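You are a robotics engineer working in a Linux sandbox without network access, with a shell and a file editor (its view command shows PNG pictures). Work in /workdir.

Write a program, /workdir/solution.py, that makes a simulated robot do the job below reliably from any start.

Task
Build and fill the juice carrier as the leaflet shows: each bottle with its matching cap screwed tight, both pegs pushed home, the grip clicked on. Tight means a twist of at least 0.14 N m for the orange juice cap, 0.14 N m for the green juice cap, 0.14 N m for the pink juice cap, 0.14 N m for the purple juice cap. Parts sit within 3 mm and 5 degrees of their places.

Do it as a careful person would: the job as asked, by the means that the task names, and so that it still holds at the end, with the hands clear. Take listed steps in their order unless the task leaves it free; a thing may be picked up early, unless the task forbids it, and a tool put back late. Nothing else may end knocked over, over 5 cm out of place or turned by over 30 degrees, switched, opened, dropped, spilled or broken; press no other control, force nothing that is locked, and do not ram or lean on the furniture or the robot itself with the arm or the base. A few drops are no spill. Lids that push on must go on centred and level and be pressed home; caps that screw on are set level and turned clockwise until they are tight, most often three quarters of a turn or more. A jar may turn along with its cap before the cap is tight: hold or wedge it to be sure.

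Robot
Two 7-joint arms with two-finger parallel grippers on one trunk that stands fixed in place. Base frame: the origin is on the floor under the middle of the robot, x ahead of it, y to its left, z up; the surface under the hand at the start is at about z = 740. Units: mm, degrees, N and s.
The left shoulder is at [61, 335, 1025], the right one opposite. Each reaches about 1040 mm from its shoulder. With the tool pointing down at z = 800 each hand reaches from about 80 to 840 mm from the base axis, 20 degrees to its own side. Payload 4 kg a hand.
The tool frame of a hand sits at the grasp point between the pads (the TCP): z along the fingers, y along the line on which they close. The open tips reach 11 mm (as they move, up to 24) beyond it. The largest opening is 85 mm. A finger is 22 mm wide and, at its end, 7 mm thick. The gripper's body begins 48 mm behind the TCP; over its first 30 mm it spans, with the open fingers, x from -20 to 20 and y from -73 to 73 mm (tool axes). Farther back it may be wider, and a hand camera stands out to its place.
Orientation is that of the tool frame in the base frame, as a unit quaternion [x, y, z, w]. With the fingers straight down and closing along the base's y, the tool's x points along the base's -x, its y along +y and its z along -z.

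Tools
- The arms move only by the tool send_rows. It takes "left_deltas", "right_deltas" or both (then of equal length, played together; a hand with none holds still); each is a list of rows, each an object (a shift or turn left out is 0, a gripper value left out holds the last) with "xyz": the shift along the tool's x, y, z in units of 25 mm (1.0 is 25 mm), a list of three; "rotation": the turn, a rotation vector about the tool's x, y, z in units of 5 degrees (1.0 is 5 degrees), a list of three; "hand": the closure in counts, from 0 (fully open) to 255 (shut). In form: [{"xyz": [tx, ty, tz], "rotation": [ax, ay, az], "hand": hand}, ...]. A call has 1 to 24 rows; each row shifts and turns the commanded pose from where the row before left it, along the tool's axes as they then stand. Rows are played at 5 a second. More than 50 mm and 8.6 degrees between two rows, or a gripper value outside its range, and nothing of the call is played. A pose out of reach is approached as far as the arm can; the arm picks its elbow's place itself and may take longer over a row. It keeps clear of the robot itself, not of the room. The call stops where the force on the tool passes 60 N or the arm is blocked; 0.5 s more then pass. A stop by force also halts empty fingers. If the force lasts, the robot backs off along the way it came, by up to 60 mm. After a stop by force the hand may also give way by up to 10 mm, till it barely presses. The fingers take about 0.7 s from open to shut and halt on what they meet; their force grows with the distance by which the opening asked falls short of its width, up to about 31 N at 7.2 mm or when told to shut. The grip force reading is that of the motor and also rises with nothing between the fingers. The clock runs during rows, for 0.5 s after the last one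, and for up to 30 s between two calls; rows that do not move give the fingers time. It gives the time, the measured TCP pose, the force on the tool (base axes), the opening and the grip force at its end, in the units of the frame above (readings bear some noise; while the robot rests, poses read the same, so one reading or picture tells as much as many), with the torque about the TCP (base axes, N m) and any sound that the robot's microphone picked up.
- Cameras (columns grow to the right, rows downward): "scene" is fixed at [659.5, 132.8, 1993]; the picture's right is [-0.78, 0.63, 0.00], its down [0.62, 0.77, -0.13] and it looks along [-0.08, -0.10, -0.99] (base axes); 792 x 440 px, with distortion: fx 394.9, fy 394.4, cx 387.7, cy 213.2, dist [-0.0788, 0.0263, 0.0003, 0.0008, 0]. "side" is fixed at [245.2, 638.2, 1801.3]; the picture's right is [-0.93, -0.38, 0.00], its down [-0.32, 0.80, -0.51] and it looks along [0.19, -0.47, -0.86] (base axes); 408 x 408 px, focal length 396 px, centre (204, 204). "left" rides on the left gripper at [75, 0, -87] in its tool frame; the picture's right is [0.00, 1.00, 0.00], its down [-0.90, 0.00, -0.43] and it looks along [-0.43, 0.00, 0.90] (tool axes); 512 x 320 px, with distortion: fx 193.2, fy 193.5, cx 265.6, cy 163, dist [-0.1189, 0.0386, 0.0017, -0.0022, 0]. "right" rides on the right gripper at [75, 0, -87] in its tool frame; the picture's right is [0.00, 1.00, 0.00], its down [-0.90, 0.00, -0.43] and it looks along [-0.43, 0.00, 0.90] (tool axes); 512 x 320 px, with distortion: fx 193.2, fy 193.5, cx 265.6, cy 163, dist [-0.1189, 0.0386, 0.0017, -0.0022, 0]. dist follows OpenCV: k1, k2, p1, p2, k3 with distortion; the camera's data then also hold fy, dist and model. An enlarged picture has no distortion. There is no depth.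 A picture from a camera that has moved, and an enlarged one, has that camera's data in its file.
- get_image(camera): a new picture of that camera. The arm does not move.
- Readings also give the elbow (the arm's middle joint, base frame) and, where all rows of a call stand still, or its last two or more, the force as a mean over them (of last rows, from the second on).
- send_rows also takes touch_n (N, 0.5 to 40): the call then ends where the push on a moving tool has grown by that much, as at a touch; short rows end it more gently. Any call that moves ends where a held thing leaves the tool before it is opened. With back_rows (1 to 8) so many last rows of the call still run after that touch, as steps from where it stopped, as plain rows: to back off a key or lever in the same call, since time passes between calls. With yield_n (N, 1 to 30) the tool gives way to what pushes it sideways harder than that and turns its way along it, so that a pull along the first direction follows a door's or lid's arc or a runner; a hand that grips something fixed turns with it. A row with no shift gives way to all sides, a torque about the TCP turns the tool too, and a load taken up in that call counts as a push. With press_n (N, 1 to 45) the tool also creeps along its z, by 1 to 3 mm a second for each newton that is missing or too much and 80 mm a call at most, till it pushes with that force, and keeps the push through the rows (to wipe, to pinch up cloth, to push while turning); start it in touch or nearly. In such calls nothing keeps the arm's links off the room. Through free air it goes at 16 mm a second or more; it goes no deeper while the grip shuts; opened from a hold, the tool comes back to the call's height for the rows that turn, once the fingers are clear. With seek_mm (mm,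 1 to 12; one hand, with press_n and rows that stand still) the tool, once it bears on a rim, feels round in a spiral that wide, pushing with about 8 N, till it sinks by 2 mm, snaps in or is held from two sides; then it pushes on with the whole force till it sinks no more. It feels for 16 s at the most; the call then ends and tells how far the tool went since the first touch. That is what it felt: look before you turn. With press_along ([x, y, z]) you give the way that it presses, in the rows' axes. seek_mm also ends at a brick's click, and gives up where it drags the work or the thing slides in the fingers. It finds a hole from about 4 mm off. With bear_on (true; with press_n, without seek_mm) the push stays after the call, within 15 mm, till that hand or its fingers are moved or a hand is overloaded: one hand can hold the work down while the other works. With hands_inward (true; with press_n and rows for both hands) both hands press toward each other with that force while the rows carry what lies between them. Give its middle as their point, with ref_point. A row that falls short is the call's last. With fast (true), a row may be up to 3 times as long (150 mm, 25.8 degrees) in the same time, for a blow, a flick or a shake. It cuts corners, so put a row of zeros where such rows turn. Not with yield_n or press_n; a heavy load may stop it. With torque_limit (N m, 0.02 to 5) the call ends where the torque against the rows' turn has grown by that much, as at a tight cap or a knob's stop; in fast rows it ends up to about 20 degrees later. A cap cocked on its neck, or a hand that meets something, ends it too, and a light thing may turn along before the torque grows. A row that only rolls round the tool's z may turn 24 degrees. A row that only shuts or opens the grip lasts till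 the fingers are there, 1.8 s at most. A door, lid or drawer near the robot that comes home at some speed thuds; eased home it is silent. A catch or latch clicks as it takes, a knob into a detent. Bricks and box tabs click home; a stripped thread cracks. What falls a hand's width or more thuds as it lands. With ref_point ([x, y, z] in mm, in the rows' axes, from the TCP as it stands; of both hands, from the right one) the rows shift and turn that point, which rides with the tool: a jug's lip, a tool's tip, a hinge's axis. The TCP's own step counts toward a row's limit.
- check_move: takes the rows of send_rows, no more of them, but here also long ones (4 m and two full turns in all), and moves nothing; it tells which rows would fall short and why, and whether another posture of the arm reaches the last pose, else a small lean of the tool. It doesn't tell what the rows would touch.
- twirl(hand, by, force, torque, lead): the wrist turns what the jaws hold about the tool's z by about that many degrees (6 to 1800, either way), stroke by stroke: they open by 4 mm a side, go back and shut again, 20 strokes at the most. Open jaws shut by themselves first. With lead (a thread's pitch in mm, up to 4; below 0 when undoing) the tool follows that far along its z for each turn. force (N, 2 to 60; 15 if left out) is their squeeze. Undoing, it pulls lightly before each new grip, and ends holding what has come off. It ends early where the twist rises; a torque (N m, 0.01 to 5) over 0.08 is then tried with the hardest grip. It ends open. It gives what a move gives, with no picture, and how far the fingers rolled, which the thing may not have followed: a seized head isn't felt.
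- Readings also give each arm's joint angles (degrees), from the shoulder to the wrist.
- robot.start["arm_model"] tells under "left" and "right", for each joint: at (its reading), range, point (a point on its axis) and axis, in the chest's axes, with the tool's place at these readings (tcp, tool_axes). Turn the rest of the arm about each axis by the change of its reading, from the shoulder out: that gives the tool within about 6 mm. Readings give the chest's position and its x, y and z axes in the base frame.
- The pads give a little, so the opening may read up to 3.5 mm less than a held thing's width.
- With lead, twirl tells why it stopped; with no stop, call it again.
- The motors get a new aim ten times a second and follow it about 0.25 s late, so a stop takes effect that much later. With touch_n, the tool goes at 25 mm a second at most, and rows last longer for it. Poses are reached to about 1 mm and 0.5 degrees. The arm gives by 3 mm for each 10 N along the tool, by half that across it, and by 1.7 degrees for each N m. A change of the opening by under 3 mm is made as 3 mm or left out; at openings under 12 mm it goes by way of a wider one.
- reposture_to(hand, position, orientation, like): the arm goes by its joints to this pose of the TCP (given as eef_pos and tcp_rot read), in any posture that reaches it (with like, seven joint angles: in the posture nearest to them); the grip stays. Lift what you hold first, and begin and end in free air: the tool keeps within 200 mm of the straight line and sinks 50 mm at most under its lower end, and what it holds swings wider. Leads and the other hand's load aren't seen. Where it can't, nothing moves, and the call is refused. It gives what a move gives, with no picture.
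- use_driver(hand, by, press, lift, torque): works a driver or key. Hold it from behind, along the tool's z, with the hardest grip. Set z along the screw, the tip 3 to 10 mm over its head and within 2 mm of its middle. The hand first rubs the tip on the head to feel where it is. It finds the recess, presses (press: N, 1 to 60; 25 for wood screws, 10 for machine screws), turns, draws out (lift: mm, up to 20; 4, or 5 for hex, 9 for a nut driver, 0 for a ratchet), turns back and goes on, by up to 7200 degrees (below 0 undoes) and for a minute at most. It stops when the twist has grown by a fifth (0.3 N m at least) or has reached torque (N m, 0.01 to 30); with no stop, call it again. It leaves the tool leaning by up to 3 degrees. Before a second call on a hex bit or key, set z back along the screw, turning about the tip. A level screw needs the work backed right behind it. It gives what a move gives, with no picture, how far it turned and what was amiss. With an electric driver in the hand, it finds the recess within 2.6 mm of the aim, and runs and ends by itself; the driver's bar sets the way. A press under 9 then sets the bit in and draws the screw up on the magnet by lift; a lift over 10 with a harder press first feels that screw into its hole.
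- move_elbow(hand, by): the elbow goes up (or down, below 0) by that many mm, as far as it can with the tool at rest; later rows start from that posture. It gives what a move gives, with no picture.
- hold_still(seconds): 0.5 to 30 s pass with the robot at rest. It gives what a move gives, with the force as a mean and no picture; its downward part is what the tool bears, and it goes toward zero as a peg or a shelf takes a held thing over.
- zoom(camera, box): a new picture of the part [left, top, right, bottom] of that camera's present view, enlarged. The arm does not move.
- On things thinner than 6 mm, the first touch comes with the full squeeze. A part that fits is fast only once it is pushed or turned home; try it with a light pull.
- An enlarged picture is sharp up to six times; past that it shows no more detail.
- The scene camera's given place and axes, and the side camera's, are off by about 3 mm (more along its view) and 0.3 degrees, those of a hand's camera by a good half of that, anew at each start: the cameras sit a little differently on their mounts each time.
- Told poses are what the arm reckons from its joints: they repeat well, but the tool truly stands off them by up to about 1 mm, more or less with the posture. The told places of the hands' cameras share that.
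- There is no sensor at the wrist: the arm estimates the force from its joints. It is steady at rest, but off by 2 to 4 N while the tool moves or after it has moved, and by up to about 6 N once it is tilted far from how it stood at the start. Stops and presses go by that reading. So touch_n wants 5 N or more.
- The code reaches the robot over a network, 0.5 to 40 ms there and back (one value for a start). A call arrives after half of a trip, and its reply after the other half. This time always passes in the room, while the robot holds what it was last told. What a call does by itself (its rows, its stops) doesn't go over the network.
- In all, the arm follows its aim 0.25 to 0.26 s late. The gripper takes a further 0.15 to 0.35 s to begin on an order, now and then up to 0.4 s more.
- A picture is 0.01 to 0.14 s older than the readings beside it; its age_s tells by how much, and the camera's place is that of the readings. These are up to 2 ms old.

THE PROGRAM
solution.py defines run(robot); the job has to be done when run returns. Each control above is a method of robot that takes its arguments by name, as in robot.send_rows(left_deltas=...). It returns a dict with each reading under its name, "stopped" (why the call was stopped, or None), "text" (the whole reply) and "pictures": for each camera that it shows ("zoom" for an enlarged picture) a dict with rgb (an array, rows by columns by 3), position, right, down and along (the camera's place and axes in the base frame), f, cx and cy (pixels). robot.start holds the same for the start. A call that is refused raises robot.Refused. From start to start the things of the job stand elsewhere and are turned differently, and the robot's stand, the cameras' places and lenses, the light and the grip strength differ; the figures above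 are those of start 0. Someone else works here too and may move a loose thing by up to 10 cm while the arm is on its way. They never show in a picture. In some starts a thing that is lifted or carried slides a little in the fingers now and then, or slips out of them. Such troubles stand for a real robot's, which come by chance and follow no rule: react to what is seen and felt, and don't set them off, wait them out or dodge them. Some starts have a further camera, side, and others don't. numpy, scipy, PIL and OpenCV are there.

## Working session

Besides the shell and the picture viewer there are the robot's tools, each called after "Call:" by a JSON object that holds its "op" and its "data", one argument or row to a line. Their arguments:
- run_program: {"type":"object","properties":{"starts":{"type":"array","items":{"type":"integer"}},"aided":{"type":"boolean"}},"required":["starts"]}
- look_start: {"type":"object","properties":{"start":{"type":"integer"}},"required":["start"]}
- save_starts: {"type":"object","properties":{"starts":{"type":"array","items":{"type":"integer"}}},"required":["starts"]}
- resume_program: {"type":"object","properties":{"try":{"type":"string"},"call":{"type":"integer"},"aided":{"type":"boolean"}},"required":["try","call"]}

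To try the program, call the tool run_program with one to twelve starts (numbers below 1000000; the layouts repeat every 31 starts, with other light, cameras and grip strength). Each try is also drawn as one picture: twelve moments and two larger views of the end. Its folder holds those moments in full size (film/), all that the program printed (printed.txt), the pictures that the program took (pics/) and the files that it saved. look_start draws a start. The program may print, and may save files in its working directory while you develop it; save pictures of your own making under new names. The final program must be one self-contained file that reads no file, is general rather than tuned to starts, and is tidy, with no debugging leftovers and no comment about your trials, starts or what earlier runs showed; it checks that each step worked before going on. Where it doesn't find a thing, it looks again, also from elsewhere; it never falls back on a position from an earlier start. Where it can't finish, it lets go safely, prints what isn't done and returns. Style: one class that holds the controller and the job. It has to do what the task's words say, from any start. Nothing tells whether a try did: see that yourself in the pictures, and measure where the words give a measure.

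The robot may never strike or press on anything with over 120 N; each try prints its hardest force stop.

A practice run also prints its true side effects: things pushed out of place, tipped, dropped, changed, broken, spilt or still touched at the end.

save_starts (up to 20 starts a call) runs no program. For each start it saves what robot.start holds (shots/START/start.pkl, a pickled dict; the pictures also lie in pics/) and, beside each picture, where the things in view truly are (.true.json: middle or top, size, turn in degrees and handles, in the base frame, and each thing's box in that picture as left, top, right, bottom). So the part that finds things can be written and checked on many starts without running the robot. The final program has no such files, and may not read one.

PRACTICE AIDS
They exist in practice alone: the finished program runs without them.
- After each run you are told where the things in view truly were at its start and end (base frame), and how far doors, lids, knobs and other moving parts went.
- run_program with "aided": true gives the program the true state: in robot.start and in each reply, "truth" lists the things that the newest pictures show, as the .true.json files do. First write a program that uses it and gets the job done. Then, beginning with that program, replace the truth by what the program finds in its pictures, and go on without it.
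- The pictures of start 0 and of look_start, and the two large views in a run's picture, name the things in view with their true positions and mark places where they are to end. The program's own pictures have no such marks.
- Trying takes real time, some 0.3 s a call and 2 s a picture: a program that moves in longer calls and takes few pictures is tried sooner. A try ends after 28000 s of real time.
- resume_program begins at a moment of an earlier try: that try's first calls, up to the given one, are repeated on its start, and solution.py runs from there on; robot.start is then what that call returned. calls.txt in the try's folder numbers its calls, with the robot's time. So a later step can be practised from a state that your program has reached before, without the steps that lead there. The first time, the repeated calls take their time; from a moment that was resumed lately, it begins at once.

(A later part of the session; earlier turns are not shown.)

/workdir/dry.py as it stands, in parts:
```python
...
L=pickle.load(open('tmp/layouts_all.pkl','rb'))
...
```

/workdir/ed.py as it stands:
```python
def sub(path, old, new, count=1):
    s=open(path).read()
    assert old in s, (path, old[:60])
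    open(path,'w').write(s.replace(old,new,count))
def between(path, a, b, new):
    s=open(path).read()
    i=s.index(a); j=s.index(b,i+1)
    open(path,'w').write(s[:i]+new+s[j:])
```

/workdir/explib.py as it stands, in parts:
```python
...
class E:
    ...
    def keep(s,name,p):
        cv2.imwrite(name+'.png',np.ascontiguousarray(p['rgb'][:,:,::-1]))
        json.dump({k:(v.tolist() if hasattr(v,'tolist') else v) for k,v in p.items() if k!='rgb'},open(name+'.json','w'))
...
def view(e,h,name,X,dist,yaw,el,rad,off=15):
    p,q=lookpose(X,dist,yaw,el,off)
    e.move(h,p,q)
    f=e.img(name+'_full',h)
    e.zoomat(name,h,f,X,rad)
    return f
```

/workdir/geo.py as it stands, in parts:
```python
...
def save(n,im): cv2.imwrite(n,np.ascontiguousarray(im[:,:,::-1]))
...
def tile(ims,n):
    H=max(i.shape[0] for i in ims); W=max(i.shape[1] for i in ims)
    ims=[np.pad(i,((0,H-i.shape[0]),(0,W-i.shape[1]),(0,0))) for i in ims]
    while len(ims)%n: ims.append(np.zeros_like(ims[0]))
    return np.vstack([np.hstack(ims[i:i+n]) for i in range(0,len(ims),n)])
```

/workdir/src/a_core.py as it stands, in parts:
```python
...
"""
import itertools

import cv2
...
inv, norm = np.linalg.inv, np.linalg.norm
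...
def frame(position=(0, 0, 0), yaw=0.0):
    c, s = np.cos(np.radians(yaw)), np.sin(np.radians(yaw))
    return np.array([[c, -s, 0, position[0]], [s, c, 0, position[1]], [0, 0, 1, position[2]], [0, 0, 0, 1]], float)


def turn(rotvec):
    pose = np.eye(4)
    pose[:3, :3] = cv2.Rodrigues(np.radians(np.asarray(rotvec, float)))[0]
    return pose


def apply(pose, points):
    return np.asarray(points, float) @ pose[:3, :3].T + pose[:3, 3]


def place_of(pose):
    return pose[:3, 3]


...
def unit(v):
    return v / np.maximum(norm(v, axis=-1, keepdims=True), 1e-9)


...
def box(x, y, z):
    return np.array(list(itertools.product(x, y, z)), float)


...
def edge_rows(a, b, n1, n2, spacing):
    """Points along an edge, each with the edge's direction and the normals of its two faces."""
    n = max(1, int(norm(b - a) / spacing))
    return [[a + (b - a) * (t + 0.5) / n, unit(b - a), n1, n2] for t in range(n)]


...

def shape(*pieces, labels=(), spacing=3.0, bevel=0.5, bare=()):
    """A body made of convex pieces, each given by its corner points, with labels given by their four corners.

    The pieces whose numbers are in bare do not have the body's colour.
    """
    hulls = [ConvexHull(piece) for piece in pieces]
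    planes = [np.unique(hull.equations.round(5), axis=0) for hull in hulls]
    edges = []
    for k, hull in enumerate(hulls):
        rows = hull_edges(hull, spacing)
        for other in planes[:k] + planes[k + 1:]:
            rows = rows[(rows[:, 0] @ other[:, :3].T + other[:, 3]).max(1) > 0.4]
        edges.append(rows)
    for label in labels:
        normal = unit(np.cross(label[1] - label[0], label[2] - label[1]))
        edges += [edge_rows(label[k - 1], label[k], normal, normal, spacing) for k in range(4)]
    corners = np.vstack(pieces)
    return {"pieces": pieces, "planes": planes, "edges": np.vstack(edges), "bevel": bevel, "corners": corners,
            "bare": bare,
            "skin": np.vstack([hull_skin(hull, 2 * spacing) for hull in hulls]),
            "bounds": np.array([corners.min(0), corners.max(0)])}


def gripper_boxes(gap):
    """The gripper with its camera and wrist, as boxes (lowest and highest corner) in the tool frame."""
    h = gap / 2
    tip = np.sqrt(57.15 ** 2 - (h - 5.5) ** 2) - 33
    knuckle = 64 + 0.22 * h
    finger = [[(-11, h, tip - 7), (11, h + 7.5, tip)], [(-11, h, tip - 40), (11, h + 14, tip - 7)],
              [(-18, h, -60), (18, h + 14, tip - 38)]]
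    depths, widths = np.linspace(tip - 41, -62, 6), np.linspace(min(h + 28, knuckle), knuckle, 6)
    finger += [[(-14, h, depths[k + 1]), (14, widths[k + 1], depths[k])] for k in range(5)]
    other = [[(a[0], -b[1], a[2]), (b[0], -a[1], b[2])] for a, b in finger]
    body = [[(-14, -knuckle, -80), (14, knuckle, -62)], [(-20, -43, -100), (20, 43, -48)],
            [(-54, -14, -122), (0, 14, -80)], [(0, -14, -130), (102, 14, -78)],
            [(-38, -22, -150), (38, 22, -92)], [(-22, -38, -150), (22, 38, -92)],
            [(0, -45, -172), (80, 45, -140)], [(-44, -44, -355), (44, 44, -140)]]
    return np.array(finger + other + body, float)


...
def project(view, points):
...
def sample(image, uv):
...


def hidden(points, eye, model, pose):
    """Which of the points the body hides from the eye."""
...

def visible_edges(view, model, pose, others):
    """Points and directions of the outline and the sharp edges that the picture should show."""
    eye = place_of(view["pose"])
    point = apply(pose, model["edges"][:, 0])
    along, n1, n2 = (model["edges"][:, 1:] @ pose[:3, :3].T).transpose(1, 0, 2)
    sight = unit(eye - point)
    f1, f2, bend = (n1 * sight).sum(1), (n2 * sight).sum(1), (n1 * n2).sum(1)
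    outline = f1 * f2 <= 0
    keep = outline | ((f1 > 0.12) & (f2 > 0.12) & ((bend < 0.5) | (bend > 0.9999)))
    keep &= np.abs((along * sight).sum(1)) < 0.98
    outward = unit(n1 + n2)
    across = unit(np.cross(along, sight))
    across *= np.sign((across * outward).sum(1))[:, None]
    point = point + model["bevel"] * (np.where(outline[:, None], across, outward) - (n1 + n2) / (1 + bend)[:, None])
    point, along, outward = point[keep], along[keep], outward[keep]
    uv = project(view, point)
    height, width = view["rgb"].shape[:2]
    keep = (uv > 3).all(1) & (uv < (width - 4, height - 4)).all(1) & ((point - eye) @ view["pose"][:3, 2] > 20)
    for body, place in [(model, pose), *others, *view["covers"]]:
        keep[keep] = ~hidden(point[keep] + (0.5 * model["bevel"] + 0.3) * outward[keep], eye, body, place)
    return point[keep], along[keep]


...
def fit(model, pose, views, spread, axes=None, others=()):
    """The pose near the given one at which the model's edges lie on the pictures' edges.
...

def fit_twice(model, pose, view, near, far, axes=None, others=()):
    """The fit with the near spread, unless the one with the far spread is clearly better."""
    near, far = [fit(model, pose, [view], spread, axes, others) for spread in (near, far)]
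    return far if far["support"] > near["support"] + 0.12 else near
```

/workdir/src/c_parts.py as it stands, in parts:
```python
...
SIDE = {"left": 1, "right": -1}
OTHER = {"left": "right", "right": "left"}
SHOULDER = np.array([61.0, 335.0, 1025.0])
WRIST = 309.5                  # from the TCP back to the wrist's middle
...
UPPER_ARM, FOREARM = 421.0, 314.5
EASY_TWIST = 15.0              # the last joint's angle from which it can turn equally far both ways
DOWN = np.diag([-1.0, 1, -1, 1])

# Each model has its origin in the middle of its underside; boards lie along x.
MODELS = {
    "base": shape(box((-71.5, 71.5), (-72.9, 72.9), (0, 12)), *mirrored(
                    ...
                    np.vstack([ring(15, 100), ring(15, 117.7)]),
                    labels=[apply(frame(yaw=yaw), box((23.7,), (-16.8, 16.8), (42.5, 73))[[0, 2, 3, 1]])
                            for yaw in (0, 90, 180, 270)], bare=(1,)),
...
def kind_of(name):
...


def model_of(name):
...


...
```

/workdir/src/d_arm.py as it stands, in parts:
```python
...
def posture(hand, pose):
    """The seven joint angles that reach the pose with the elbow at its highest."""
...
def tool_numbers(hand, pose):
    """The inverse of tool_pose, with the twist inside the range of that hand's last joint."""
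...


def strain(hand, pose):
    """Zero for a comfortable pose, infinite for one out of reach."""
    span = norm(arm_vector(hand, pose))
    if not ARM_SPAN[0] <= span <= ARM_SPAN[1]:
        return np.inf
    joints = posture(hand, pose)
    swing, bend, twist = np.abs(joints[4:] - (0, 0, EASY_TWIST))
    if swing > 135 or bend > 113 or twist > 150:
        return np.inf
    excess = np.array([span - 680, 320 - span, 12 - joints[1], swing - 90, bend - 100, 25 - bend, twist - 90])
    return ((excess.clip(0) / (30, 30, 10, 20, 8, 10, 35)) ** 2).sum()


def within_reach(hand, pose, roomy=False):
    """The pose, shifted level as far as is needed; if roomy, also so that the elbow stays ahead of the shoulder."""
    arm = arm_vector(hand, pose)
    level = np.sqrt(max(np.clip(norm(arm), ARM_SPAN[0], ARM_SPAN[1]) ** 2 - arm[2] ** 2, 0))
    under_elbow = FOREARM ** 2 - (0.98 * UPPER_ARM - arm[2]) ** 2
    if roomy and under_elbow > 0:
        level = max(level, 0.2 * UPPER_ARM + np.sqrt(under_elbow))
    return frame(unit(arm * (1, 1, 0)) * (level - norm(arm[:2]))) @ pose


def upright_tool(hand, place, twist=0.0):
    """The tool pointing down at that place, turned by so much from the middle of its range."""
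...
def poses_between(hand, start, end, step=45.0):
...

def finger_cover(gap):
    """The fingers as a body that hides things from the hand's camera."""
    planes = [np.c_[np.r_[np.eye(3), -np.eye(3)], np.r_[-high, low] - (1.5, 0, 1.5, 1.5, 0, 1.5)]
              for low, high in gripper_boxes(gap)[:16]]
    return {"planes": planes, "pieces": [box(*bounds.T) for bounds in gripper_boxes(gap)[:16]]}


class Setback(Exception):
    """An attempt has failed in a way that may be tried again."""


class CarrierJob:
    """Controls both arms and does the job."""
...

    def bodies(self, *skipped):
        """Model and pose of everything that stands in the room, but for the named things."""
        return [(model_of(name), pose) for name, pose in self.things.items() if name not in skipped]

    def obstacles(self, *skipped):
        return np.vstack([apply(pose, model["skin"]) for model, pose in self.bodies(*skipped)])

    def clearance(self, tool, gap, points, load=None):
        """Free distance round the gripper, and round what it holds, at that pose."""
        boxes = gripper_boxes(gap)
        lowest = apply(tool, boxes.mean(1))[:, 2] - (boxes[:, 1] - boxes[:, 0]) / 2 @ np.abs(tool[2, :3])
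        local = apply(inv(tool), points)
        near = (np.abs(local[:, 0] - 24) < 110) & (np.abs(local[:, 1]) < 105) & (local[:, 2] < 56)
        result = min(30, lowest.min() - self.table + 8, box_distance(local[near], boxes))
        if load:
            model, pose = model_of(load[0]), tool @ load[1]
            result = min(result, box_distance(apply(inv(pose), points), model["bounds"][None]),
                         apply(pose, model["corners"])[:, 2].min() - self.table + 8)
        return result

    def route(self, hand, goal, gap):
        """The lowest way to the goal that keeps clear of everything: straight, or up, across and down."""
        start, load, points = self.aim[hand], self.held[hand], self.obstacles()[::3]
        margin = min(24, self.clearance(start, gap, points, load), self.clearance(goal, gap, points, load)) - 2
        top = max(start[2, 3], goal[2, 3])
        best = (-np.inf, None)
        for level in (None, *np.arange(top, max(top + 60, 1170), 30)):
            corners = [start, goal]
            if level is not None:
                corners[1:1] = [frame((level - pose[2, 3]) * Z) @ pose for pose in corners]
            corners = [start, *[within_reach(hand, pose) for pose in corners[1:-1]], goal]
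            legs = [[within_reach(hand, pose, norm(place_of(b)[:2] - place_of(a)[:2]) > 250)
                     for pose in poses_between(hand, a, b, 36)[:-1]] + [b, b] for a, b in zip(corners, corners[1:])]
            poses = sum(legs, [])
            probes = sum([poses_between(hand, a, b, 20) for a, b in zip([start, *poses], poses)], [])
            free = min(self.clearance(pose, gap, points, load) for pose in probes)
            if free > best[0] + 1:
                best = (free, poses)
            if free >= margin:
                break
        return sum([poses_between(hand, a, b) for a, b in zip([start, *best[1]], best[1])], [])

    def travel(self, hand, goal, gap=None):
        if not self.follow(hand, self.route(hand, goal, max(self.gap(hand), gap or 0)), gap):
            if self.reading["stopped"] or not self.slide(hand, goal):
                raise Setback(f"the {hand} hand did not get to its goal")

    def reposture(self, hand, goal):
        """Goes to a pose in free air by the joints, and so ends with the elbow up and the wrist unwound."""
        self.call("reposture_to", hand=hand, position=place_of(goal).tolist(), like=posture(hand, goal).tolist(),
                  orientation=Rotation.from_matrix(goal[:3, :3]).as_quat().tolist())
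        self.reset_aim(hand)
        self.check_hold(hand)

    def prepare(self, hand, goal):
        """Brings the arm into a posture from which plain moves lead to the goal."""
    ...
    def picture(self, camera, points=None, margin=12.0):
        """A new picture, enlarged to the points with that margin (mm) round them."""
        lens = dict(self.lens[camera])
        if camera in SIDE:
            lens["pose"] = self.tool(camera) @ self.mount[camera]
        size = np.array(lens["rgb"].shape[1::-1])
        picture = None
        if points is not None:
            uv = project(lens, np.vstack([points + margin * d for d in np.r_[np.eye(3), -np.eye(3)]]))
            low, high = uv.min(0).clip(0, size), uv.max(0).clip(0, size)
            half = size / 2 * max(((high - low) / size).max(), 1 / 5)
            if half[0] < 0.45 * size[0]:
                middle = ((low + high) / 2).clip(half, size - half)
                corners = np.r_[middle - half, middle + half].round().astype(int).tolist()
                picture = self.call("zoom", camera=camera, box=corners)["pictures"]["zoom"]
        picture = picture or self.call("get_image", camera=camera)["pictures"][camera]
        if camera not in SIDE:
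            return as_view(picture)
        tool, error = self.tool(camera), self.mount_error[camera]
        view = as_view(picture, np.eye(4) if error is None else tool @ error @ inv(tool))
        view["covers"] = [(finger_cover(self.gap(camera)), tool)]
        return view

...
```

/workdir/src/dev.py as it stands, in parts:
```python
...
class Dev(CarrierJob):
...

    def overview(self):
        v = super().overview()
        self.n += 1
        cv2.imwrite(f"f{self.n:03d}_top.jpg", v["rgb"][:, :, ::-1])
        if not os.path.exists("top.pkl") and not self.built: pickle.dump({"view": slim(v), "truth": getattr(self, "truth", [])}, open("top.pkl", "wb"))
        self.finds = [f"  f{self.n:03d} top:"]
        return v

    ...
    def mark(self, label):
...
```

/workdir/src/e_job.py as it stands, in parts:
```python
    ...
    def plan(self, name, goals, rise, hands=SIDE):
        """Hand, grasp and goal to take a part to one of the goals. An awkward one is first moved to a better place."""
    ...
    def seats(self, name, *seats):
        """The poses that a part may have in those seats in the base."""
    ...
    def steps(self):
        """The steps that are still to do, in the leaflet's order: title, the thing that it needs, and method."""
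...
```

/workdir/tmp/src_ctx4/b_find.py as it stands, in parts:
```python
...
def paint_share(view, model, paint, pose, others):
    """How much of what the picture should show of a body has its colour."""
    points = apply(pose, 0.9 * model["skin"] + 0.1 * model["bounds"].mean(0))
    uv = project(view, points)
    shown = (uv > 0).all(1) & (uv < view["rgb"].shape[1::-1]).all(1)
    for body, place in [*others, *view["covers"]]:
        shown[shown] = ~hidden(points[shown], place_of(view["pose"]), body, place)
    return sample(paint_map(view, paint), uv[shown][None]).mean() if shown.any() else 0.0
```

View /workdir/tmp/a.png

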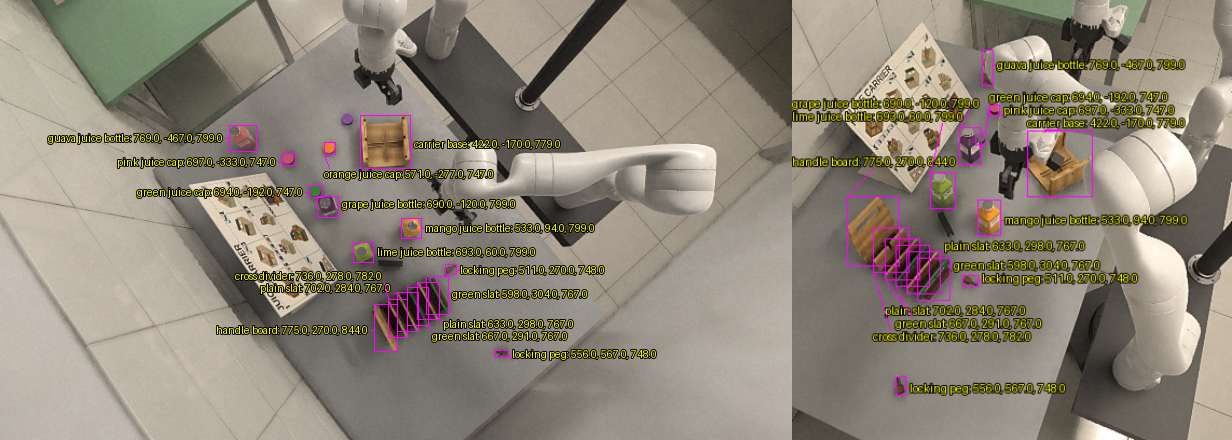

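```bash
cd /workdir; rm -rf tmp/src_ctx5; cp -r src tmp/src_ctx5; cat > tmp/e1.py <<'EOF'
from ed import *
A,B,C,D,E='src/a_core.py','src/b_find.py','src/c_parts.py','src/d_arm.py','src/e_job.py'
sub(A,"import itertools\n","import functools\nimport itertools\n")
sub(A,"with labels given by their four corners.","with flat marks given by their corners.")
sub(A,"labels=(), spacing","marks=(), spacing")
between(A,"    for label in labels:","    corners = np.vstack(pieces)",'''    for mark in marks:
        normal = unit(np.cross(mark[1] - mark[0], mark[2] - mark[1]))
        edges += [edge_rows(mark[k - 1], mark[k], normal, normal, spacing) for k in range(len(mark))]
''')
sub(C,"labels=[apply","marks=[apply")
between(A,"\ndef fit_twice","    return far if",'''def fit_twice(model, pose, views, near, far, axes=None, others=()):
    """The fit with the near spread, unless the one with the far spread is clearly better."""
    near, far = [fit(model, pose, views, spread, axes, others) for spread in (near, far)]
''')
between(D,"def finger_cover","class Setback",'''@functools.cache
def gripper_body(gap, boxes=None):
    """The gripper, or its first so many boxes, as a body that hides things and stands in the way."""
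    return shape(*[box(*(bounds + np.outer((-1.5, 1.5), X + Z)).T) for bounds in gripper_boxes(gap)[:boxes]], spacing=5.0)


def arm_line(hand, pose):
    """Points along the middle of the arm, from the elbow to the gripper."""
    heading, lean = posture(hand, pose)[:2]
    elbow = frame(SHOULDER, -heading) @ turn(lean * Y) @ frame(UPPER_ARM * Z)
    joints = [place_of(elbow) * (1, SIDE[hand], 1), apply(pose, -WRIST * Z), apply(pose, -170 * Z)]
    return np.vstack([np.linspace(a, b, 6) for a, b in zip(joints, joints[1:])])


def arms_apart(poses):
    return cKDTree(arm_line("left", poses["left"])).query(arm_line("right", poses["right"]))[0].min()


''')
sub(D,'''        view["covers"] = [(finger_cover(self.gap(camera)), tool)]
''','''        view["covers"] = [(gripper_body(round(self.gap(camera)), 16), tool), self.gripper(OTHER[camera])]
''')
between(D,"    def bodies(self","    def clearance",'''    def bodies(self, *skipped):
        """Model and pose of everything in the room and in the hands, but for the named things."""
        names = [*self.things, *[load[0] for load in self.held.values() if load]]
        return [(model_of(name), self.pose(name)) for name in names if name not in skipped]

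    def gripper(self, hand):
        return gripper_body(round(self.gap(hand))), self.tool(hand)

    def obstacles(self, *skipped):
        return skins(self.bodies(*skipped))

''')
sub(A,"def gripper_boxes",'''def skins(bodies):
    return np.vstack([apply(pose, model["skin"]) for model, pose in bodies])


def gripper_boxes''')
between(D,"    def route(self","    def travel(",'''    def route(self, hand, goal, gap):
        """A way to the goal that keeps clear of everything. A load is kept low, and goes round things rather than over."""
        start, load = self.aim[hand], self.held[hand]
        points = np.vstack([self.obstacles(load and load[0])[::3], skins([self.gripper(OTHER[hand])])])
        ends = [(self.clearance(pose, gap, points, load), place_of(pose)) for pose in (start, goal)]
        way, floor = (place_of(goal) - place_of(start)) * (1, 1, 0), min(start[2, 3], goal[2, 3])
        track = [start, *poses_between(hand, start, goal, 30)]

        def lifted(pose, height):
            return within_reach(hand, frame((height - pose[2, 3]) * Z) @ pose, norm(way) > 250)

        def lowest(pose):
            margin = min(22, *[free - 2 + 0.3 * norm((place - place_of(pose))[:2]) for free, place in ends])
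            heights = np.arange(floor if load else pose[2, 3], 1300, 15)
            return next((z for z in heights if self.clearance(lifted(pose, z), gap, points, load) >= margin), 1300)

        options = []
        for bow in (0, 0.2, -0.2, 0.4, -0.4) if norm(way) > 150 else (0,):
            bulge = bow * np.outer(np.sin(np.linspace(0, np.pi, len(track))), np.cross(Z, way))
            poses = [frame(aside) @ pose for aside, pose in zip(bulge, track)][1:-1]
            heights = np.array([start[2, 3], *[lowest(pose) for pose in poses], goal[2, 3]])
            heights[1:-1] = np.max([heights[:-2], heights[1:-1], heights[2:]], 0)
            heights = np.minimum(np.maximum.accumulate(heights), np.maximum.accumulate(heights[::-1])[::-1])[1:-1]
            if not poses:
                return [goal, goal]
            first, last = [within_reach(hand, frame(max(0, z - pose[2, 3]) * Z) @ pose)
                           for pose, z in ((start, heights[0]), (goal, heights[-1]))]
            corners = [first, first, *[lifted(pose, z) for pose, z in zip(poses, heights)], last, last, goal, goal]
            options.append((heights.mean() + 60 * abs(bow) + 5 * (heights.max() - 1150).clip(0), corners))
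            if not load and heights.max() < 1150:
                break
        corners = min(options, key=lambda option: option[0])[1]
        return sum([poses_between(hand, a, b) for a, b in zip([start, *corners], corners)], [])

''')
sub(D,"half = size / 2 * max(((high - low) / size).max(), 1 / 5)",
      '''finest = lens["f"] / (3.2 * norm(points.mean(0) - place_of(lens["pose"])))
            half = size / 2 * max(((high - low) / size).max(), finest, 1 / 5)''')
sub(D,'''    def overview(self):''','''    def vantage(self, hand, points, worth, *skipped):
        """The pose from which that hand's camera best sees the points. worth rates (0 to 1) the directions to it."""
        middle, other = points.mean(0), OTHER[hand]
        covers = [*self.bodies(*skipped), self.gripper(other)]
        obstacles, best = skins([*self.bodies(), self.gripper(other)])[::3], (np.inf, None)
        tools = [frame(middle) @ sight for sight in SIGHTS]
        costs = [strain(hand, tool) + 15 * (1 - worth(unit(place_of(tool @ self.mount[hand]) - middle))) for tool in tools]
        for cost, tool in sorted(zip(costs, tools), key=lambda option: option[0]):
            if cost >= best[0]:
                break
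            if arms_apart({hand: tool, other: self.aim[other]}) > 200 and self.clearance(tool, 85, obstacles) >= 30:
                cost += 15 * (1 - unhidden(points, place_of(tool @ self.mount[hand]), covers).mean())
                best = min(best, (cost, tool), key=lambda option: option[0])
        return best

    def overview(self):''')
sub(A,"def visible_edges",'''def unhidden(points, eye, bodies):
    shown = np.ones(len(points), bool)
    for model, pose in bodies:
        shown[shown] = ~hidden(points[shown], eye, model, pose)
    return shown


def visible_edges''')
between(A,"    for body, place in [(model, pose), *others","    return point[keep], along[keep]",'''    lifted = point + (0.5 * model["bevel"] + 0.3) * outward
    keep[keep] = unhidden(lifted[keep], eye, [(model, pose), *others, *view["covers"]])
''')
between(B,"    for body, place in [*others, *view","    return sample(paint_map",'''    shown[shown] = unhidden(points[shown], place_of(view["pose"]), [*others, *view["covers"]])
''')
sub(C,"\n# Each model has",'''
# Poses of the tool from which its camera sees the origin.
SIGHTS = [frame(yaw=yaw) @ turn(lean * Y) @ DOWN @ frame(yaw=spin) @ frame(np.negative(spot))
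          for yaw in range(0, 360, 30) for lean in (15, 35, 55) for spin in range(0, 360, 60)
          for spot in ((0, 0, 180), (-110, 0, 140), (0, 140, 150), (0, -140, 150))]

# Each model has''')
EOF
python3 tmp/e1.py && ./build.sh dev.py x.py && cat > dry2.py <<'EOF'
from dry import *
import pickle
st=pickle.load(open('shots/0/start.pkl','rb'))
class R: start=st
J0=CarrierJob(R)
class D2(Dry):
    def gap(s,h): return s.gaps[h]
    def tool(s,h): return s.aim[h] if s.aim[h][2,3] else s.tl
    def insert(s,name,seats,mouths,aside,hands=SIDE,lift=25):
        s.asd=lambda goal:(frame(np.multiply(aside,np.sign(place_of(inv(s.pose('base'))@goal)+1))+(mouths[0]+8)*Z))
        s.do(name,s.seats(name,*seats),mouths[0]+8)
    def do(s,name,goals,rise,hands=SIDE):
        hand,hold,goal=s.plan(name,goals,rise,hands)
        k=kind_of(name); B=s.pose('base')
        if k=='cap': up=goal@frame(27*Z-40*hold['pose'][:3,0])
        elif k=='peg': up=goal@frame(22*X)
        elif k=='grip': up=goal@frame((0,25,24))
        else: up=B@s.asd(goal)@inv(B)@goal
        s.mount=J0.mount; o=OTHER[hand]
        s.gaps={hand:hold['width'],o:85}
        s.aim={hand:frame(25*Z)@s.pose(name)@hold['pick'],o:upright_tool(o,(260,730*SIDE[o],1000))}
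        s.held[hand]=(name,inv(hold['pose'])); del s.things[name]
        t=time.time(); rt=s.route(hand,up@hold['pose'],hold['width']); t1=time.time()-t
        zs=np.array([apply(p@inv(hold['pose']),model_of(name)['corners'])[:,2].min()-740 for p in rt])
        pts=s.obstacles(name)[::3]
        free=min(s.clearance(p,hold['width'],pts,s.held[hand]) for p in rt[2:-4]) if len(rt)>7 else 0
        s.aim[hand]=up@hold['pose']
        P=apply(up,model_of(name)['edges'][:,0]); P=P[::max(1,len(P)//60)]
        t=time.time(); c,tool=s.vantage(o,P,lambda ray:abs(ray@s.aim[hand][:3,1]),name); t2=time.time()-t
        if tool is not None:
            eye=place_of(tool@s.mount[o]); ray=unit(eye-P.mean(0))
            sh=unhidden(P,eye,[*s.bodies(name),s.gripper(hand)]).mean()
            r2=s.route(o,tool,85)
            print(f"  {name:14s} {hand[0]} route n{len(rt)} low{(zs<45).mean():.2f} max{zs.max():.0f} free{free:.0f} {t1:.1f}s | obs c{c:.1f} st{strain(o,tool):.1f} y{abs(ray@s.aim[hand][:3,1]):.2f} sh{sh:.2f} {tool_numbers(o,tool).round()} ap{arms_apart({o:tool,hand:s.aim[hand]}):.0f} n{len(r2)} zmax{max(p[2,3] for p in r2):.0f} minap{min(arms_apart({o:p,hand:s.aim[hand]}) for p in r2):.0f} {t2:.1f}s")
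        else: print('  ',name,'no view')
        s.held[hand]=None; s.aim={h:np.eye(4) for h in SIDE}
        s.things[name]=goal; s.built.append(name); s.racked=[n for n in s.racked if n!=name]
for k in [int(a) for a in sys.argv[1:]]:
    j=D2(L[k]); print(k)
    for _,name,step in j.steps():
        if name in j.things: step(name)
EOF
python3 dry2.py 0 3
```

```text
ok 0.9
0
  plain slat 1   l route n23 low0.00 max112 free26 0.4s | obs c2.1 st0.0 y0.95 sh0.91 [183. -37. 876. -27. -48.  30.] ap293 n139 zmax1000 minap293 0.1s
  plain slat 2   l route n17 low0.00 max141 free24 0.3s | obs c2.2 st0.0 y0.94 sh0.91 [331.  96. 827.  -0. -55.  60.] ap297 n53 zmax1000 minap278 0.1s
  green slat 1   l route n24 low0.54 max112 free18 0.3s | obs c2.1 st0.0 y0.95 sh0.91 [183. -37. 876. -27. -48.  30.] ap293 n139 zmax1000 minap293 0.1s
  green slat 2   l route n17 low0.00 max112 free25 0.3s | obs c2.2 st0.0 y0.94 sh0.91 [331.  96. 827.  -0. -55.  60.] ap297 n53 zmax1000 minap278 0.1s
  divider        l route n19 low0.00 max97 free22 0.2s | obs c1.7 st0.1 y0.96 sh0.93 [ 482. -101.  838.   55.   -0. -330.] ap361 n28 zmax1000 minap356 0.1s
  purple bottle  r route n16 low0.44 max115 free24 0.1s | obs c2.0 st0.0 y0.95 sh0.92 [418. 136. 874. -55.   0. 270.] ap349 n26 zmax1000 minap344 0.1s
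  pink bottle    r route n29 low0.55 max160 free24 0.3s | obs c1.4 st0.0 y0.98 sh0.93 [220.  19. 874.  -0. -55.   0.] ap343 n41 zmax1000 minap191 0.1s
  orange bottle  l route n20 low0.55 max100 free23 0.2s | obs c1.7 st0.0 y0.98 sh0.90 [ 410. -212.  871.   55.   -0. -210.] ap372 n24 zmax1000 minap366 0.1s
  green bottle   l route n15 low0.40 max130 free22 0.1s | obs c3.5 st0.1 y0.97 sh0.80 [ 367. -104.  919.   55.   -0. -330.] ap336 n27 zmax1000 minap334 0.1s
  purple cap     r route n17 low0.47 max145 free30 0.3s | obs c8.3 st0.0 y0.95 sh0.50 [381. 125. 882. -55.   0. 270.] ap333 n26 zmax1000 minap330 0.3s
  pink cap       r route n27 low0.59 max160 free25 0.6s | obs c9.0 st0.0 y0.67 sh0.73 [193.  -3. 882.  -0. -55.   0.] ap333 n135 zmax1000 minap331 0.3s
  orange cap     r route n18 low0.39 max145 free18 0.4s | obs c8.8 st0.0 y0.80 sh0.61 [445. 126. 882. -55.   0. 270.] ap333 n27 zmax1000 minap330 0.3s
  green cap      r route n20 low0.45 max160 free30 0.7s | obs c5.9 st0.0 y1.00 sh0.61 [433. 209. 882. -55.   0. 270.] ap332 n24 zmax1000 minap329 0.2s
  handle         l route n22 low0.00 max157 free19 0.2s | obs c2.0 st0.0 y0.97 sh0.90 [ 440.  -49. 1154.   15.   -0. -150.] ap333 n30 zmax1154 minap333 0.3s
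  peg 1          l route n21 low0.76 max52 free27 0.1s | obs c2.5 st0.0 y0.97 sh0.86 [273.  89. 835. -27. -48.  30.] ap308 n51 zmax1000 minap307 0.2s
  peg 2          r route n26 low0.38 max205 free21 1.4s | obs c2.4 st0.0 y0.98 sh0.86 [259. -89. 835.  28. -48. -30.] ap294 n51 zmax1000 minap293 0.1s
  grip           l route n21 low0.33 max220 free23 1.0s | obs c1.1 st0.0 y1.00 sh0.93 [223.  74. 942.  -0. -55.  60.] ap335 n143 zmax1000 minap335 0.1s
3
  plain slat 1   l route n14 low0.00 max86 free25 0.1s | obs c2.0 st0.0 y0.96 sh0.91 [311.  16. 827.  -0. -55. -60.] ap333 n41 zmax1000 minap327 0.1s
  plain slat 2   l route n21 low0.00 max112 free25 0.3s | obs c2.0 st0.0 y0.96 sh0.91 [145. -38. 827.  -0. -55. -60.] ap358 n126 zmax1000 minap349 0.1s
  green slat 1   l route n13 low0.00 max86 free30 0.1s | obs c2.0 st0.0 y0.96 sh0.91 [311.  16. 827.  -0. -55. -60.] ap333 n41 zmax1000 minap327 0.1s
  green slat 2   l route n21 low0.00 max112 free30 0.3s | obs c2.0 st0.0 y0.96 sh0.91 [145. -38. 827.  -0. -55. -60.] ap356 n126 zmax1000 minap348 0.1s
  divider        l route n25 low0.00 max112 free24 0.4s | obs c1.8 st0.0 y0.95 sh0.93 [ 448. -209.  842.   55.   -0. -270.] ap325 n25 zmax1000 minap319 0.1s
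  purple bottle  r route n17 low0.35 max100 free26 0.2s | obs c1.4 st0.0 y0.98 sh0.93 [440. 279. 874. -55.   0. 270.] ap351 n22 zmax1000 minap345 0.1s
  pink bottle    r route n18 low0.50 max100 free22 0.2s | obs c4.2 st0.0 y0.95 sh0.77 [365. 187. 919. -55.   0. 330.] ap320 n25 zmax1000 minap317 0.1s
  orange bottle  l route n14 low0.29 max100 free26 0.2s | obs c1.6 st0.0 y0.96 sh0.93 [178. 117. 871. -27. -48. -90.] ap321 n46 zmax1000 minap210 0.1s
  green bottle   l route n23 low0.39 max160 free30 0.2s | obs c1.7 st0.0 y0.95 sh0.93 [225.  11. 919. -27. -48.  30.] ap297 n143 zmax1000 minap295 0.1s
  purple cap     r route n28 low0.57 max160 free23 0.7s | obs c8.1 st0.0 y0.98 sh0.48 [560. 228. 882. -48.  28. 240.] ap330 n25 zmax1000 minap329 0.4s
  pink cap       r route n20 low0.55 max145 free30 0.3s | obs c7.0 st0.0 y0.95 sh0.58 [270.  -2. 882.  -0. -55.  -0.] ap333 n41 zmax1000 minap218 0.2s
  orange cap     r route n16 low0.25 max160 free28 0.7s | obs c7.2 st0.0 y0.99 sh0.53 [254. -33. 882.  28. -48.  30.] ap252 n133 zmax1000 minap251 0.4s
  green cap      l route n17 low0.35 max160 free28 0.5s | obs c6.8 st0.0 y1.00 sh0.55 [253. 151. 882. -27. -48. -30.] ap282 n134 zmax1000 minap281 0.3s
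  handle         l route n22 low0.00 max157 free21 0.3s | obs c1.7 st0.0 y0.97 sh0.92 [ 443.   17. 1154.   13.    8. -120.] ap336 n32 zmax1154 minap336 0.2s
  peg 1          r route n24 low0.00 max160 free14 1.4s | obs c2.4 st0.0 y0.98 sh0.86 [239. -29. 835.  28. -48. -30.] ap294 n51 zmax1000 minap293 0.1s
  peg 2          l route n16 low0.69 max52 free30 0.1s | obs c2.5 st0.0 y0.97 sh0.86 [253. 149. 835. -27. -48.  30.] ap308 n51 zmax1000 minap307 0.1s
  grip           l route n28 low0.61 max220 free25 0.8s | obs c1.4 st0.0 y1.00 sh0.91 [217.  64. 945.  -0. -55.  -0.] ap346 n54 zmax1000 minap239 0.1s
```

```bash
cd /workdir; cat > tmp/e1.py <<'EOF'
from ed import *
A,B,C,D,E='src/a_core.py','src/b_find.py','src/c_parts.py','src/d_arm.py','src/e_job.py'
between(D,"    swing, bend, twist = np.abs","\n\ndef within_reach",'''    heading, swing, bend, twist = np.abs(joints[[0, 4, 5, 6]] - (0, 0, 0, EASY_TWIST))
    if heading > 90 or swing > 135 or bend > 113 or twist > 150:
        return np.inf
    excess = np.array([span - 680, 320 - span, heading - 65, 12 - joints[1], swing - 90, bend - 100, 25 - bend, twist - 90])
    return ((excess.clip(0) / (30, 30, 8, 10, 20, 8, 10, 35)) ** 2).sum()
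''')
sub(D,'''                cost += 15 * (1 - unhidden(points, place_of(tool @ self.mount[hand]), covers).mean())
''','''                cost += 15 * (1 - unhidden(points, place_of(tool @ self.mount[hand]), covers).mean())
                cost += len(poses_between(hand, self.aim[hand], tool)) / 10
''')
EOF
python3 tmp/e1.py && ./build.sh dev.py x.py && python3 dry2.py 0 3 | cut -c1-18,50-
```

```text
ok 0.7
0
  plain slat 1   l6 0.4s | obs c6.1 st0.0 y0.83 sh0.91 [553. -60. 894.  18.  30. -90.] ap219 n30 zmax1000 minap219 0.2s
  plain slat 2   l4 0.3s | obs c6.2 st0.6 y0.89 sh0.91 [338. -44. 894.  -0. -35. -60.] ap291 n37 zmax1000 minap244 0.2s
  green slat 1   l8 0.4s | obs c6.1 st0.0 y0.83 sh0.91 [553. -60. 894.  18.  30. -90.] ap221 n30 zmax1000 minap221 0.1s
  green slat 2   l5 0.3s | obs c6.2 st0.6 y0.89 sh0.91 [338. -44. 894.  -0. -35. -60.] ap291 n37 zmax1000 minap244 0.2s
  divider        l 0.3s | obs c3.2 st0.0 y0.98 sh0.90 [ 448. -111.  838.   48.   28. -180.] ap368 n28 zmax1000 minap364 0.2s
  purple bottle  r4 0.1s | obs c3.4 st0.0 y0.95 sh0.92 [418. 136. 874. -55.   0. 270.] ap349 n26 zmax1000 minap344 0.2s
  pink bottle    r4 0.3s | obs c7.1 st0.0 y0.72 sh0.92 [580.  55. 970. -48.  28. 240.] ap334 n30 zmax1000 minap334 0.2s
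  orange bottle  l3 0.3s | obs c3.0 st0.0 y0.98 sh0.90 [ 410. -212.  871.   55.   -0. -210.] ap372 n24 zmax1000 minap366 0.2s
  green bottle   l2 0.1s | obs c5.4 st1.1 y0.95 sh0.87 [ 322.  -81.  970.   55.   -0. -270.] ap314 n27 zmax1000 minap314 0.2s
  purple cap     r0 0.3s | obs c9.7 st0.0 y0.95 sh0.50 [381. 125. 882. -55.   0. 270.] ap333 n26 zmax1000 minap330 0.4s
  pink cap       r5 0.6s | obs c10.6 st0.0 y0.74 sh0.65 [371. 175. 882. -55.   0. 270.] ap333 n25 zmax1000 minap329 0.3s
  orange cap     r8 0.4s | obs c10.3 st0.0 y0.80 sh0.61 [445. 126. 882. -55.   0. 270.] ap333 n27 zmax1000 minap330 0.3s
  green cap      r0 0.7s | obs c7.2 st0.0 y1.00 sh0.61 [433. 209. 882. -55.   0. 270.] ap332 n24 zmax1000 minap329 0.3s
  handle         l9 0.3s | obs c3.6 st0.0 y0.95 sh0.92 [ 473. -102. 1156.   -7.  -13. -150.] ap318 n28 zmax1156 minap318 0.5s
  peg 1          l 0.1s | obs c6.8 st0.0 y0.84 sh0.83 [ 592.   37.  883.   30.   18. -180.] ap318 n34 zmax1000 minap318 0.3s
  peg 2          r1 1.3s | obs c8.9 st0.0 y0.71 sh0.83 [560. -68. 921. -13.   8. 180.] ap261 n34 zmax1000 minap261 0.4s
  grip           l3 1.0s | obs c4.6 st0.0 y0.91 sh0.90 [ 571.  -75.  990.   48.   28. -180.] ap306 n30 zmax1000 minap306 0.1s
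3
  plain slat 1   l 0.1s | obs c7.0 st1.0 y0.94 sh0.91 [356.   1. 892.  18. -30.  30.] ap268 n42 zmax1000 minap268 0.2s
  plain slat 2   l5 0.3s | obs c5.2 st0.0 y0.88 sh0.91 [ 493.   52.  924.   18.   30. -150.] ap211 n33 zmax1000 minap211 0.1s
  green slat 1   l 0.1s | obs c7.0 st1.0 y0.94 sh0.91 [356.   1. 892.  18. -30.  30.] ap268 n42 zmax1000 minap268 0.2s
  green slat 2   l0 0.3s | obs c5.2 st0.0 y0.88 sh0.91 [ 493.   52.  924.   18.   30. -150.] ap213 n33 zmax1000 minap213 0.1s
  divider        l4 0.4s | obs c3.1 st0.0 y0.95 sh0.93 [ 448. -209.  842.   55.   -0. -270.] ap325 n25 zmax1000 minap319 0.2s
  purple bottle  r6 0.2s | obs c2.5 st0.0 y0.97 sh0.93 [370. 294. 871. -55.   0. 210.] ap373 n21 zmax1000 minap367 0.2s
  pink bottle    r2 0.2s | obs c5.9 st0.5 y0.92 sh0.80 [320. 163. 970. -55.   0. 270.] ap303 n25 zmax1000 minap303 0.1s
  orange bottle  l6 0.2s | obs c5.6 st0.0 y0.88 sh0.85 [ 505.  -72.  937.   18.   30. -150.] ap294 n29 zmax1000 minap294 0.2s
  green bottle   l0 0.2s | obs c7.7 st0.0 y0.70 sh0.90 [ 555.  -58.  919.   48.   28. -180.] ap357 n30 zmax1000 minap355 0.2s
  purple cap     r3 0.7s | obs c9.5 st0.0 y0.98 sh0.48 [560. 228. 882. -48.  28. 240.] ap330 n25 zmax1000 minap329 0.4s
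  pink cap       r0 0.3s | obs c12.3 st0.0 y0.71 sh0.58 [603.  77. 927. -48.  28. 180.] ap306 n30 zmax1000 minap305 0.4s
  orange cap     r8 0.7s | obs c8.8 st0.0 y0.92 sh0.58 [497. 210. 882. -48.  28. 240.] ap333 n25 zmax1000 minap330 0.3s
  green cap      l8 0.5s | obs c10.1 st0.0 y0.85 sh0.58 [ 496.  -92.  882.   48.   28. -240.] ap333 n29 zmax1000 minap330 0.3s
  handle         l1 0.3s | obs c3.5 st0.0 y0.97 sh0.92 [ 443.   17. 1154.   13.    8. -120.] ap336 n32 zmax1154 minap336 0.3s
  peg 1          r4 1.3s | obs c8.4 st0.1 y0.75 sh0.81 [569.  32. 914.   0.  15. 120.] ap292 n31 zmax1000 minap292 0.4s
  peg 2          l 0.1s | obs c6.9 st0.0 y0.84 sh0.83 [ 572.   97.  883.   30.   18. -180.] ap318 n35 zmax1000 minap318 0.2s
  grip           l5 0.8s | obs c5.4 st0.0 y0.91 sh0.85 [ 551.  -15.  990.   48.   28. -180.] ap366 n31 zmax1000 minap366 0.1s
```

```bash
cd /workdir; ls runs/033_start0 | grep -v '^f[0-9]' | grep -v state | head; ls runs/033_start0/pics | wc -l; ls runs/033_start0/*green_slat* runs/033_start0/*divider*; du -sh runs; df -h . | tail -1
```

```text
calls.txt
film
film.png
log.txt
pics
printed.txt
solution.py
top.pkl
452
runs/033_start0/f033_green_slat_1.jpg
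runs/033_start0/f035_green_slat_1.jpg
runs/033_start0/f037_green_slat_1.jpg
runs/033_start0/f039_green_slat_2.jpg
runs/033_start0/f041_green_slat_2.jpg
runs/033_start0/f043_green_slat_2.jpg
runs/033_start0/f045_divider.jpg
runs/033_start0/f046_divider.jpg
runs/033_start0/f048_divider.jpg
runs/033_start0/f050_divider.jpg
1.3G	runs
/dev/vda        252G  2.9G   79G   4% /
```

```bash
cd /workdir; python3 - <<'EOF'
import pickle,cv2,numpy as np,glob,geo
ims=[]
for k in (36,40,44,47,49,52,56,60):
    fs=glob.glob(f'runs/033_start0/f{k:03d}.pkl')
    if fs:
        d=pickle.load(open(fs[0],'rb')); im=cv2.resize(d['view']['rgb'],(640,400)); cv2.putText(im,f"{k} {d['name']}",(5,20),0,0.6,(255,0,255),2); ims.append(im)
geo.save('tmp/a.png',geo.tile(ims[:6],3))
EOF
```

```text
(no output)
```

View /workdir/tmp/a.png

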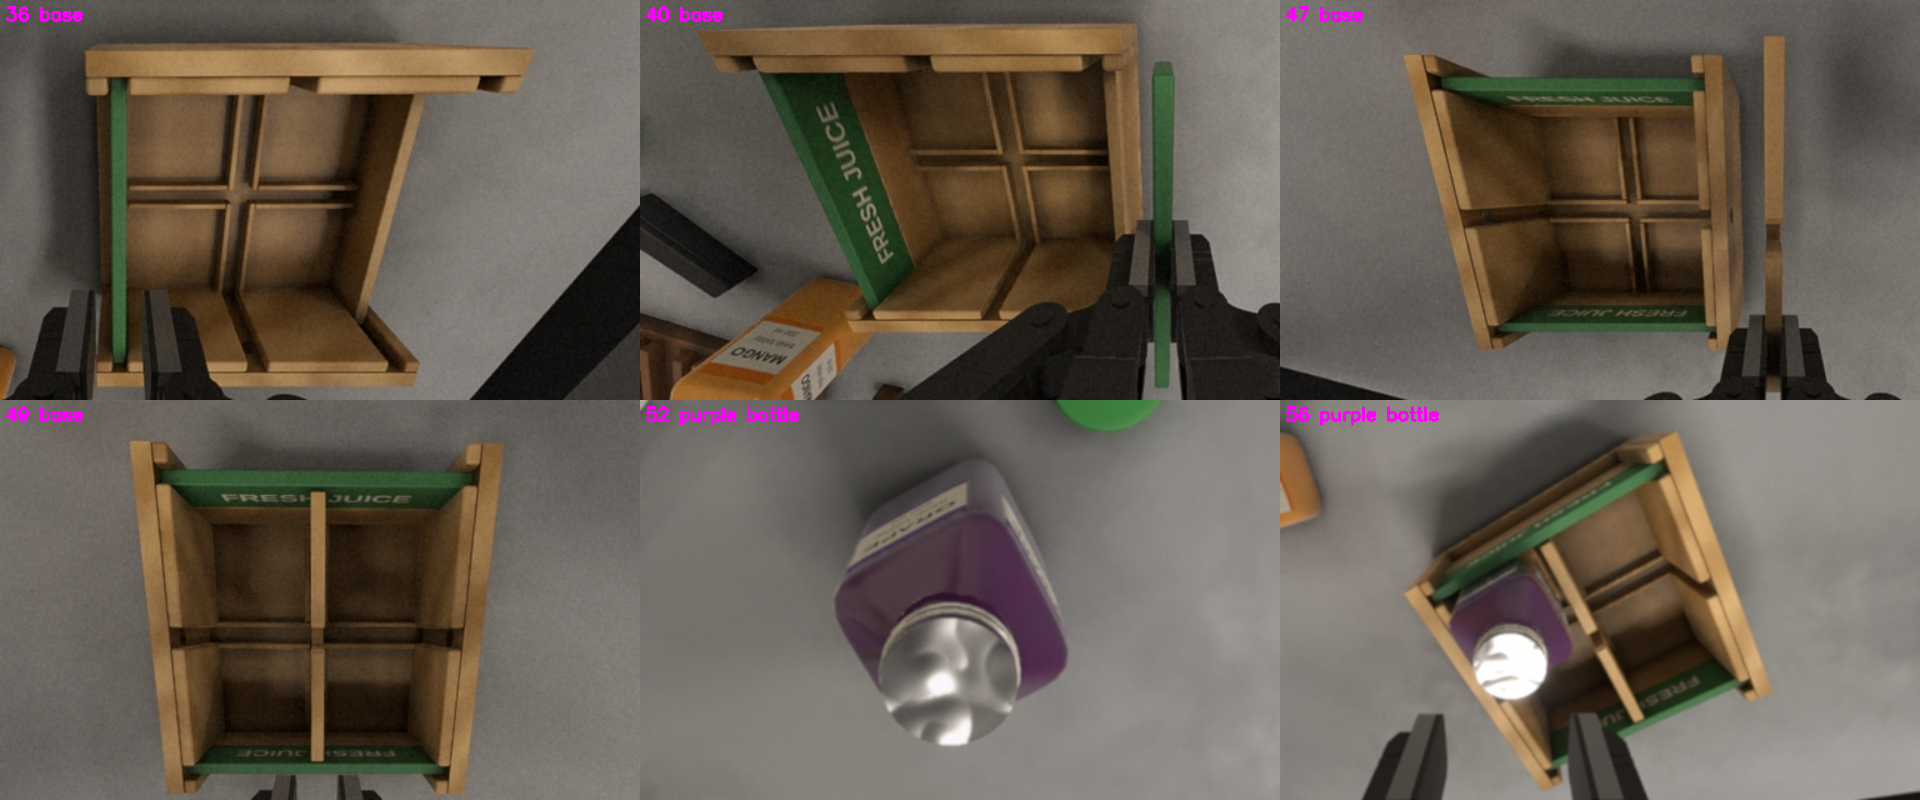

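```bash
cd /workdir; python3 - <<'EOF'
from t16 import *
ims=[]
for run,k in (('033_start0',40),('033_start0',49),('033_start5',49)):
    d,v,h=load(f'runs/{run}/f{k:03d}.pkl')
    if 'green slat 1' not in d['things']: continue
    P=d['things']['green slat 1']; side=np.sign(apply(inv(P),place_of(v['pose']))[1])
    x,z=np.meshgrid(np.arange(-63,63,0.125),np.arange(30,0,-0.125))
    pts=np.dstack([-side*x,0*x+3*side,z]); im=sample(v['rgb'],project(v,apply(P,pts))).copy()
    for t in range(-60,61,10): cv2.line(im,(int((t+63)*8),0),(int((t+63)*8),20 if t else 60),(255,255,0),1)
    ims.append(im)
geo.save('tmp/a.png',np.vstack(ims))
EOF
```

```text
Traceback (most recent call last):
  File "<stdin>", line 4, in <module>
  File "/workdir/t16.py", line 9, in load
    w['covers']=[(finger_cover(d['gaps'][hand]),d['tools'][hand])]
                  ^^^^^^^^^^^^
NameError: name 'finger_cover' is not defined
```

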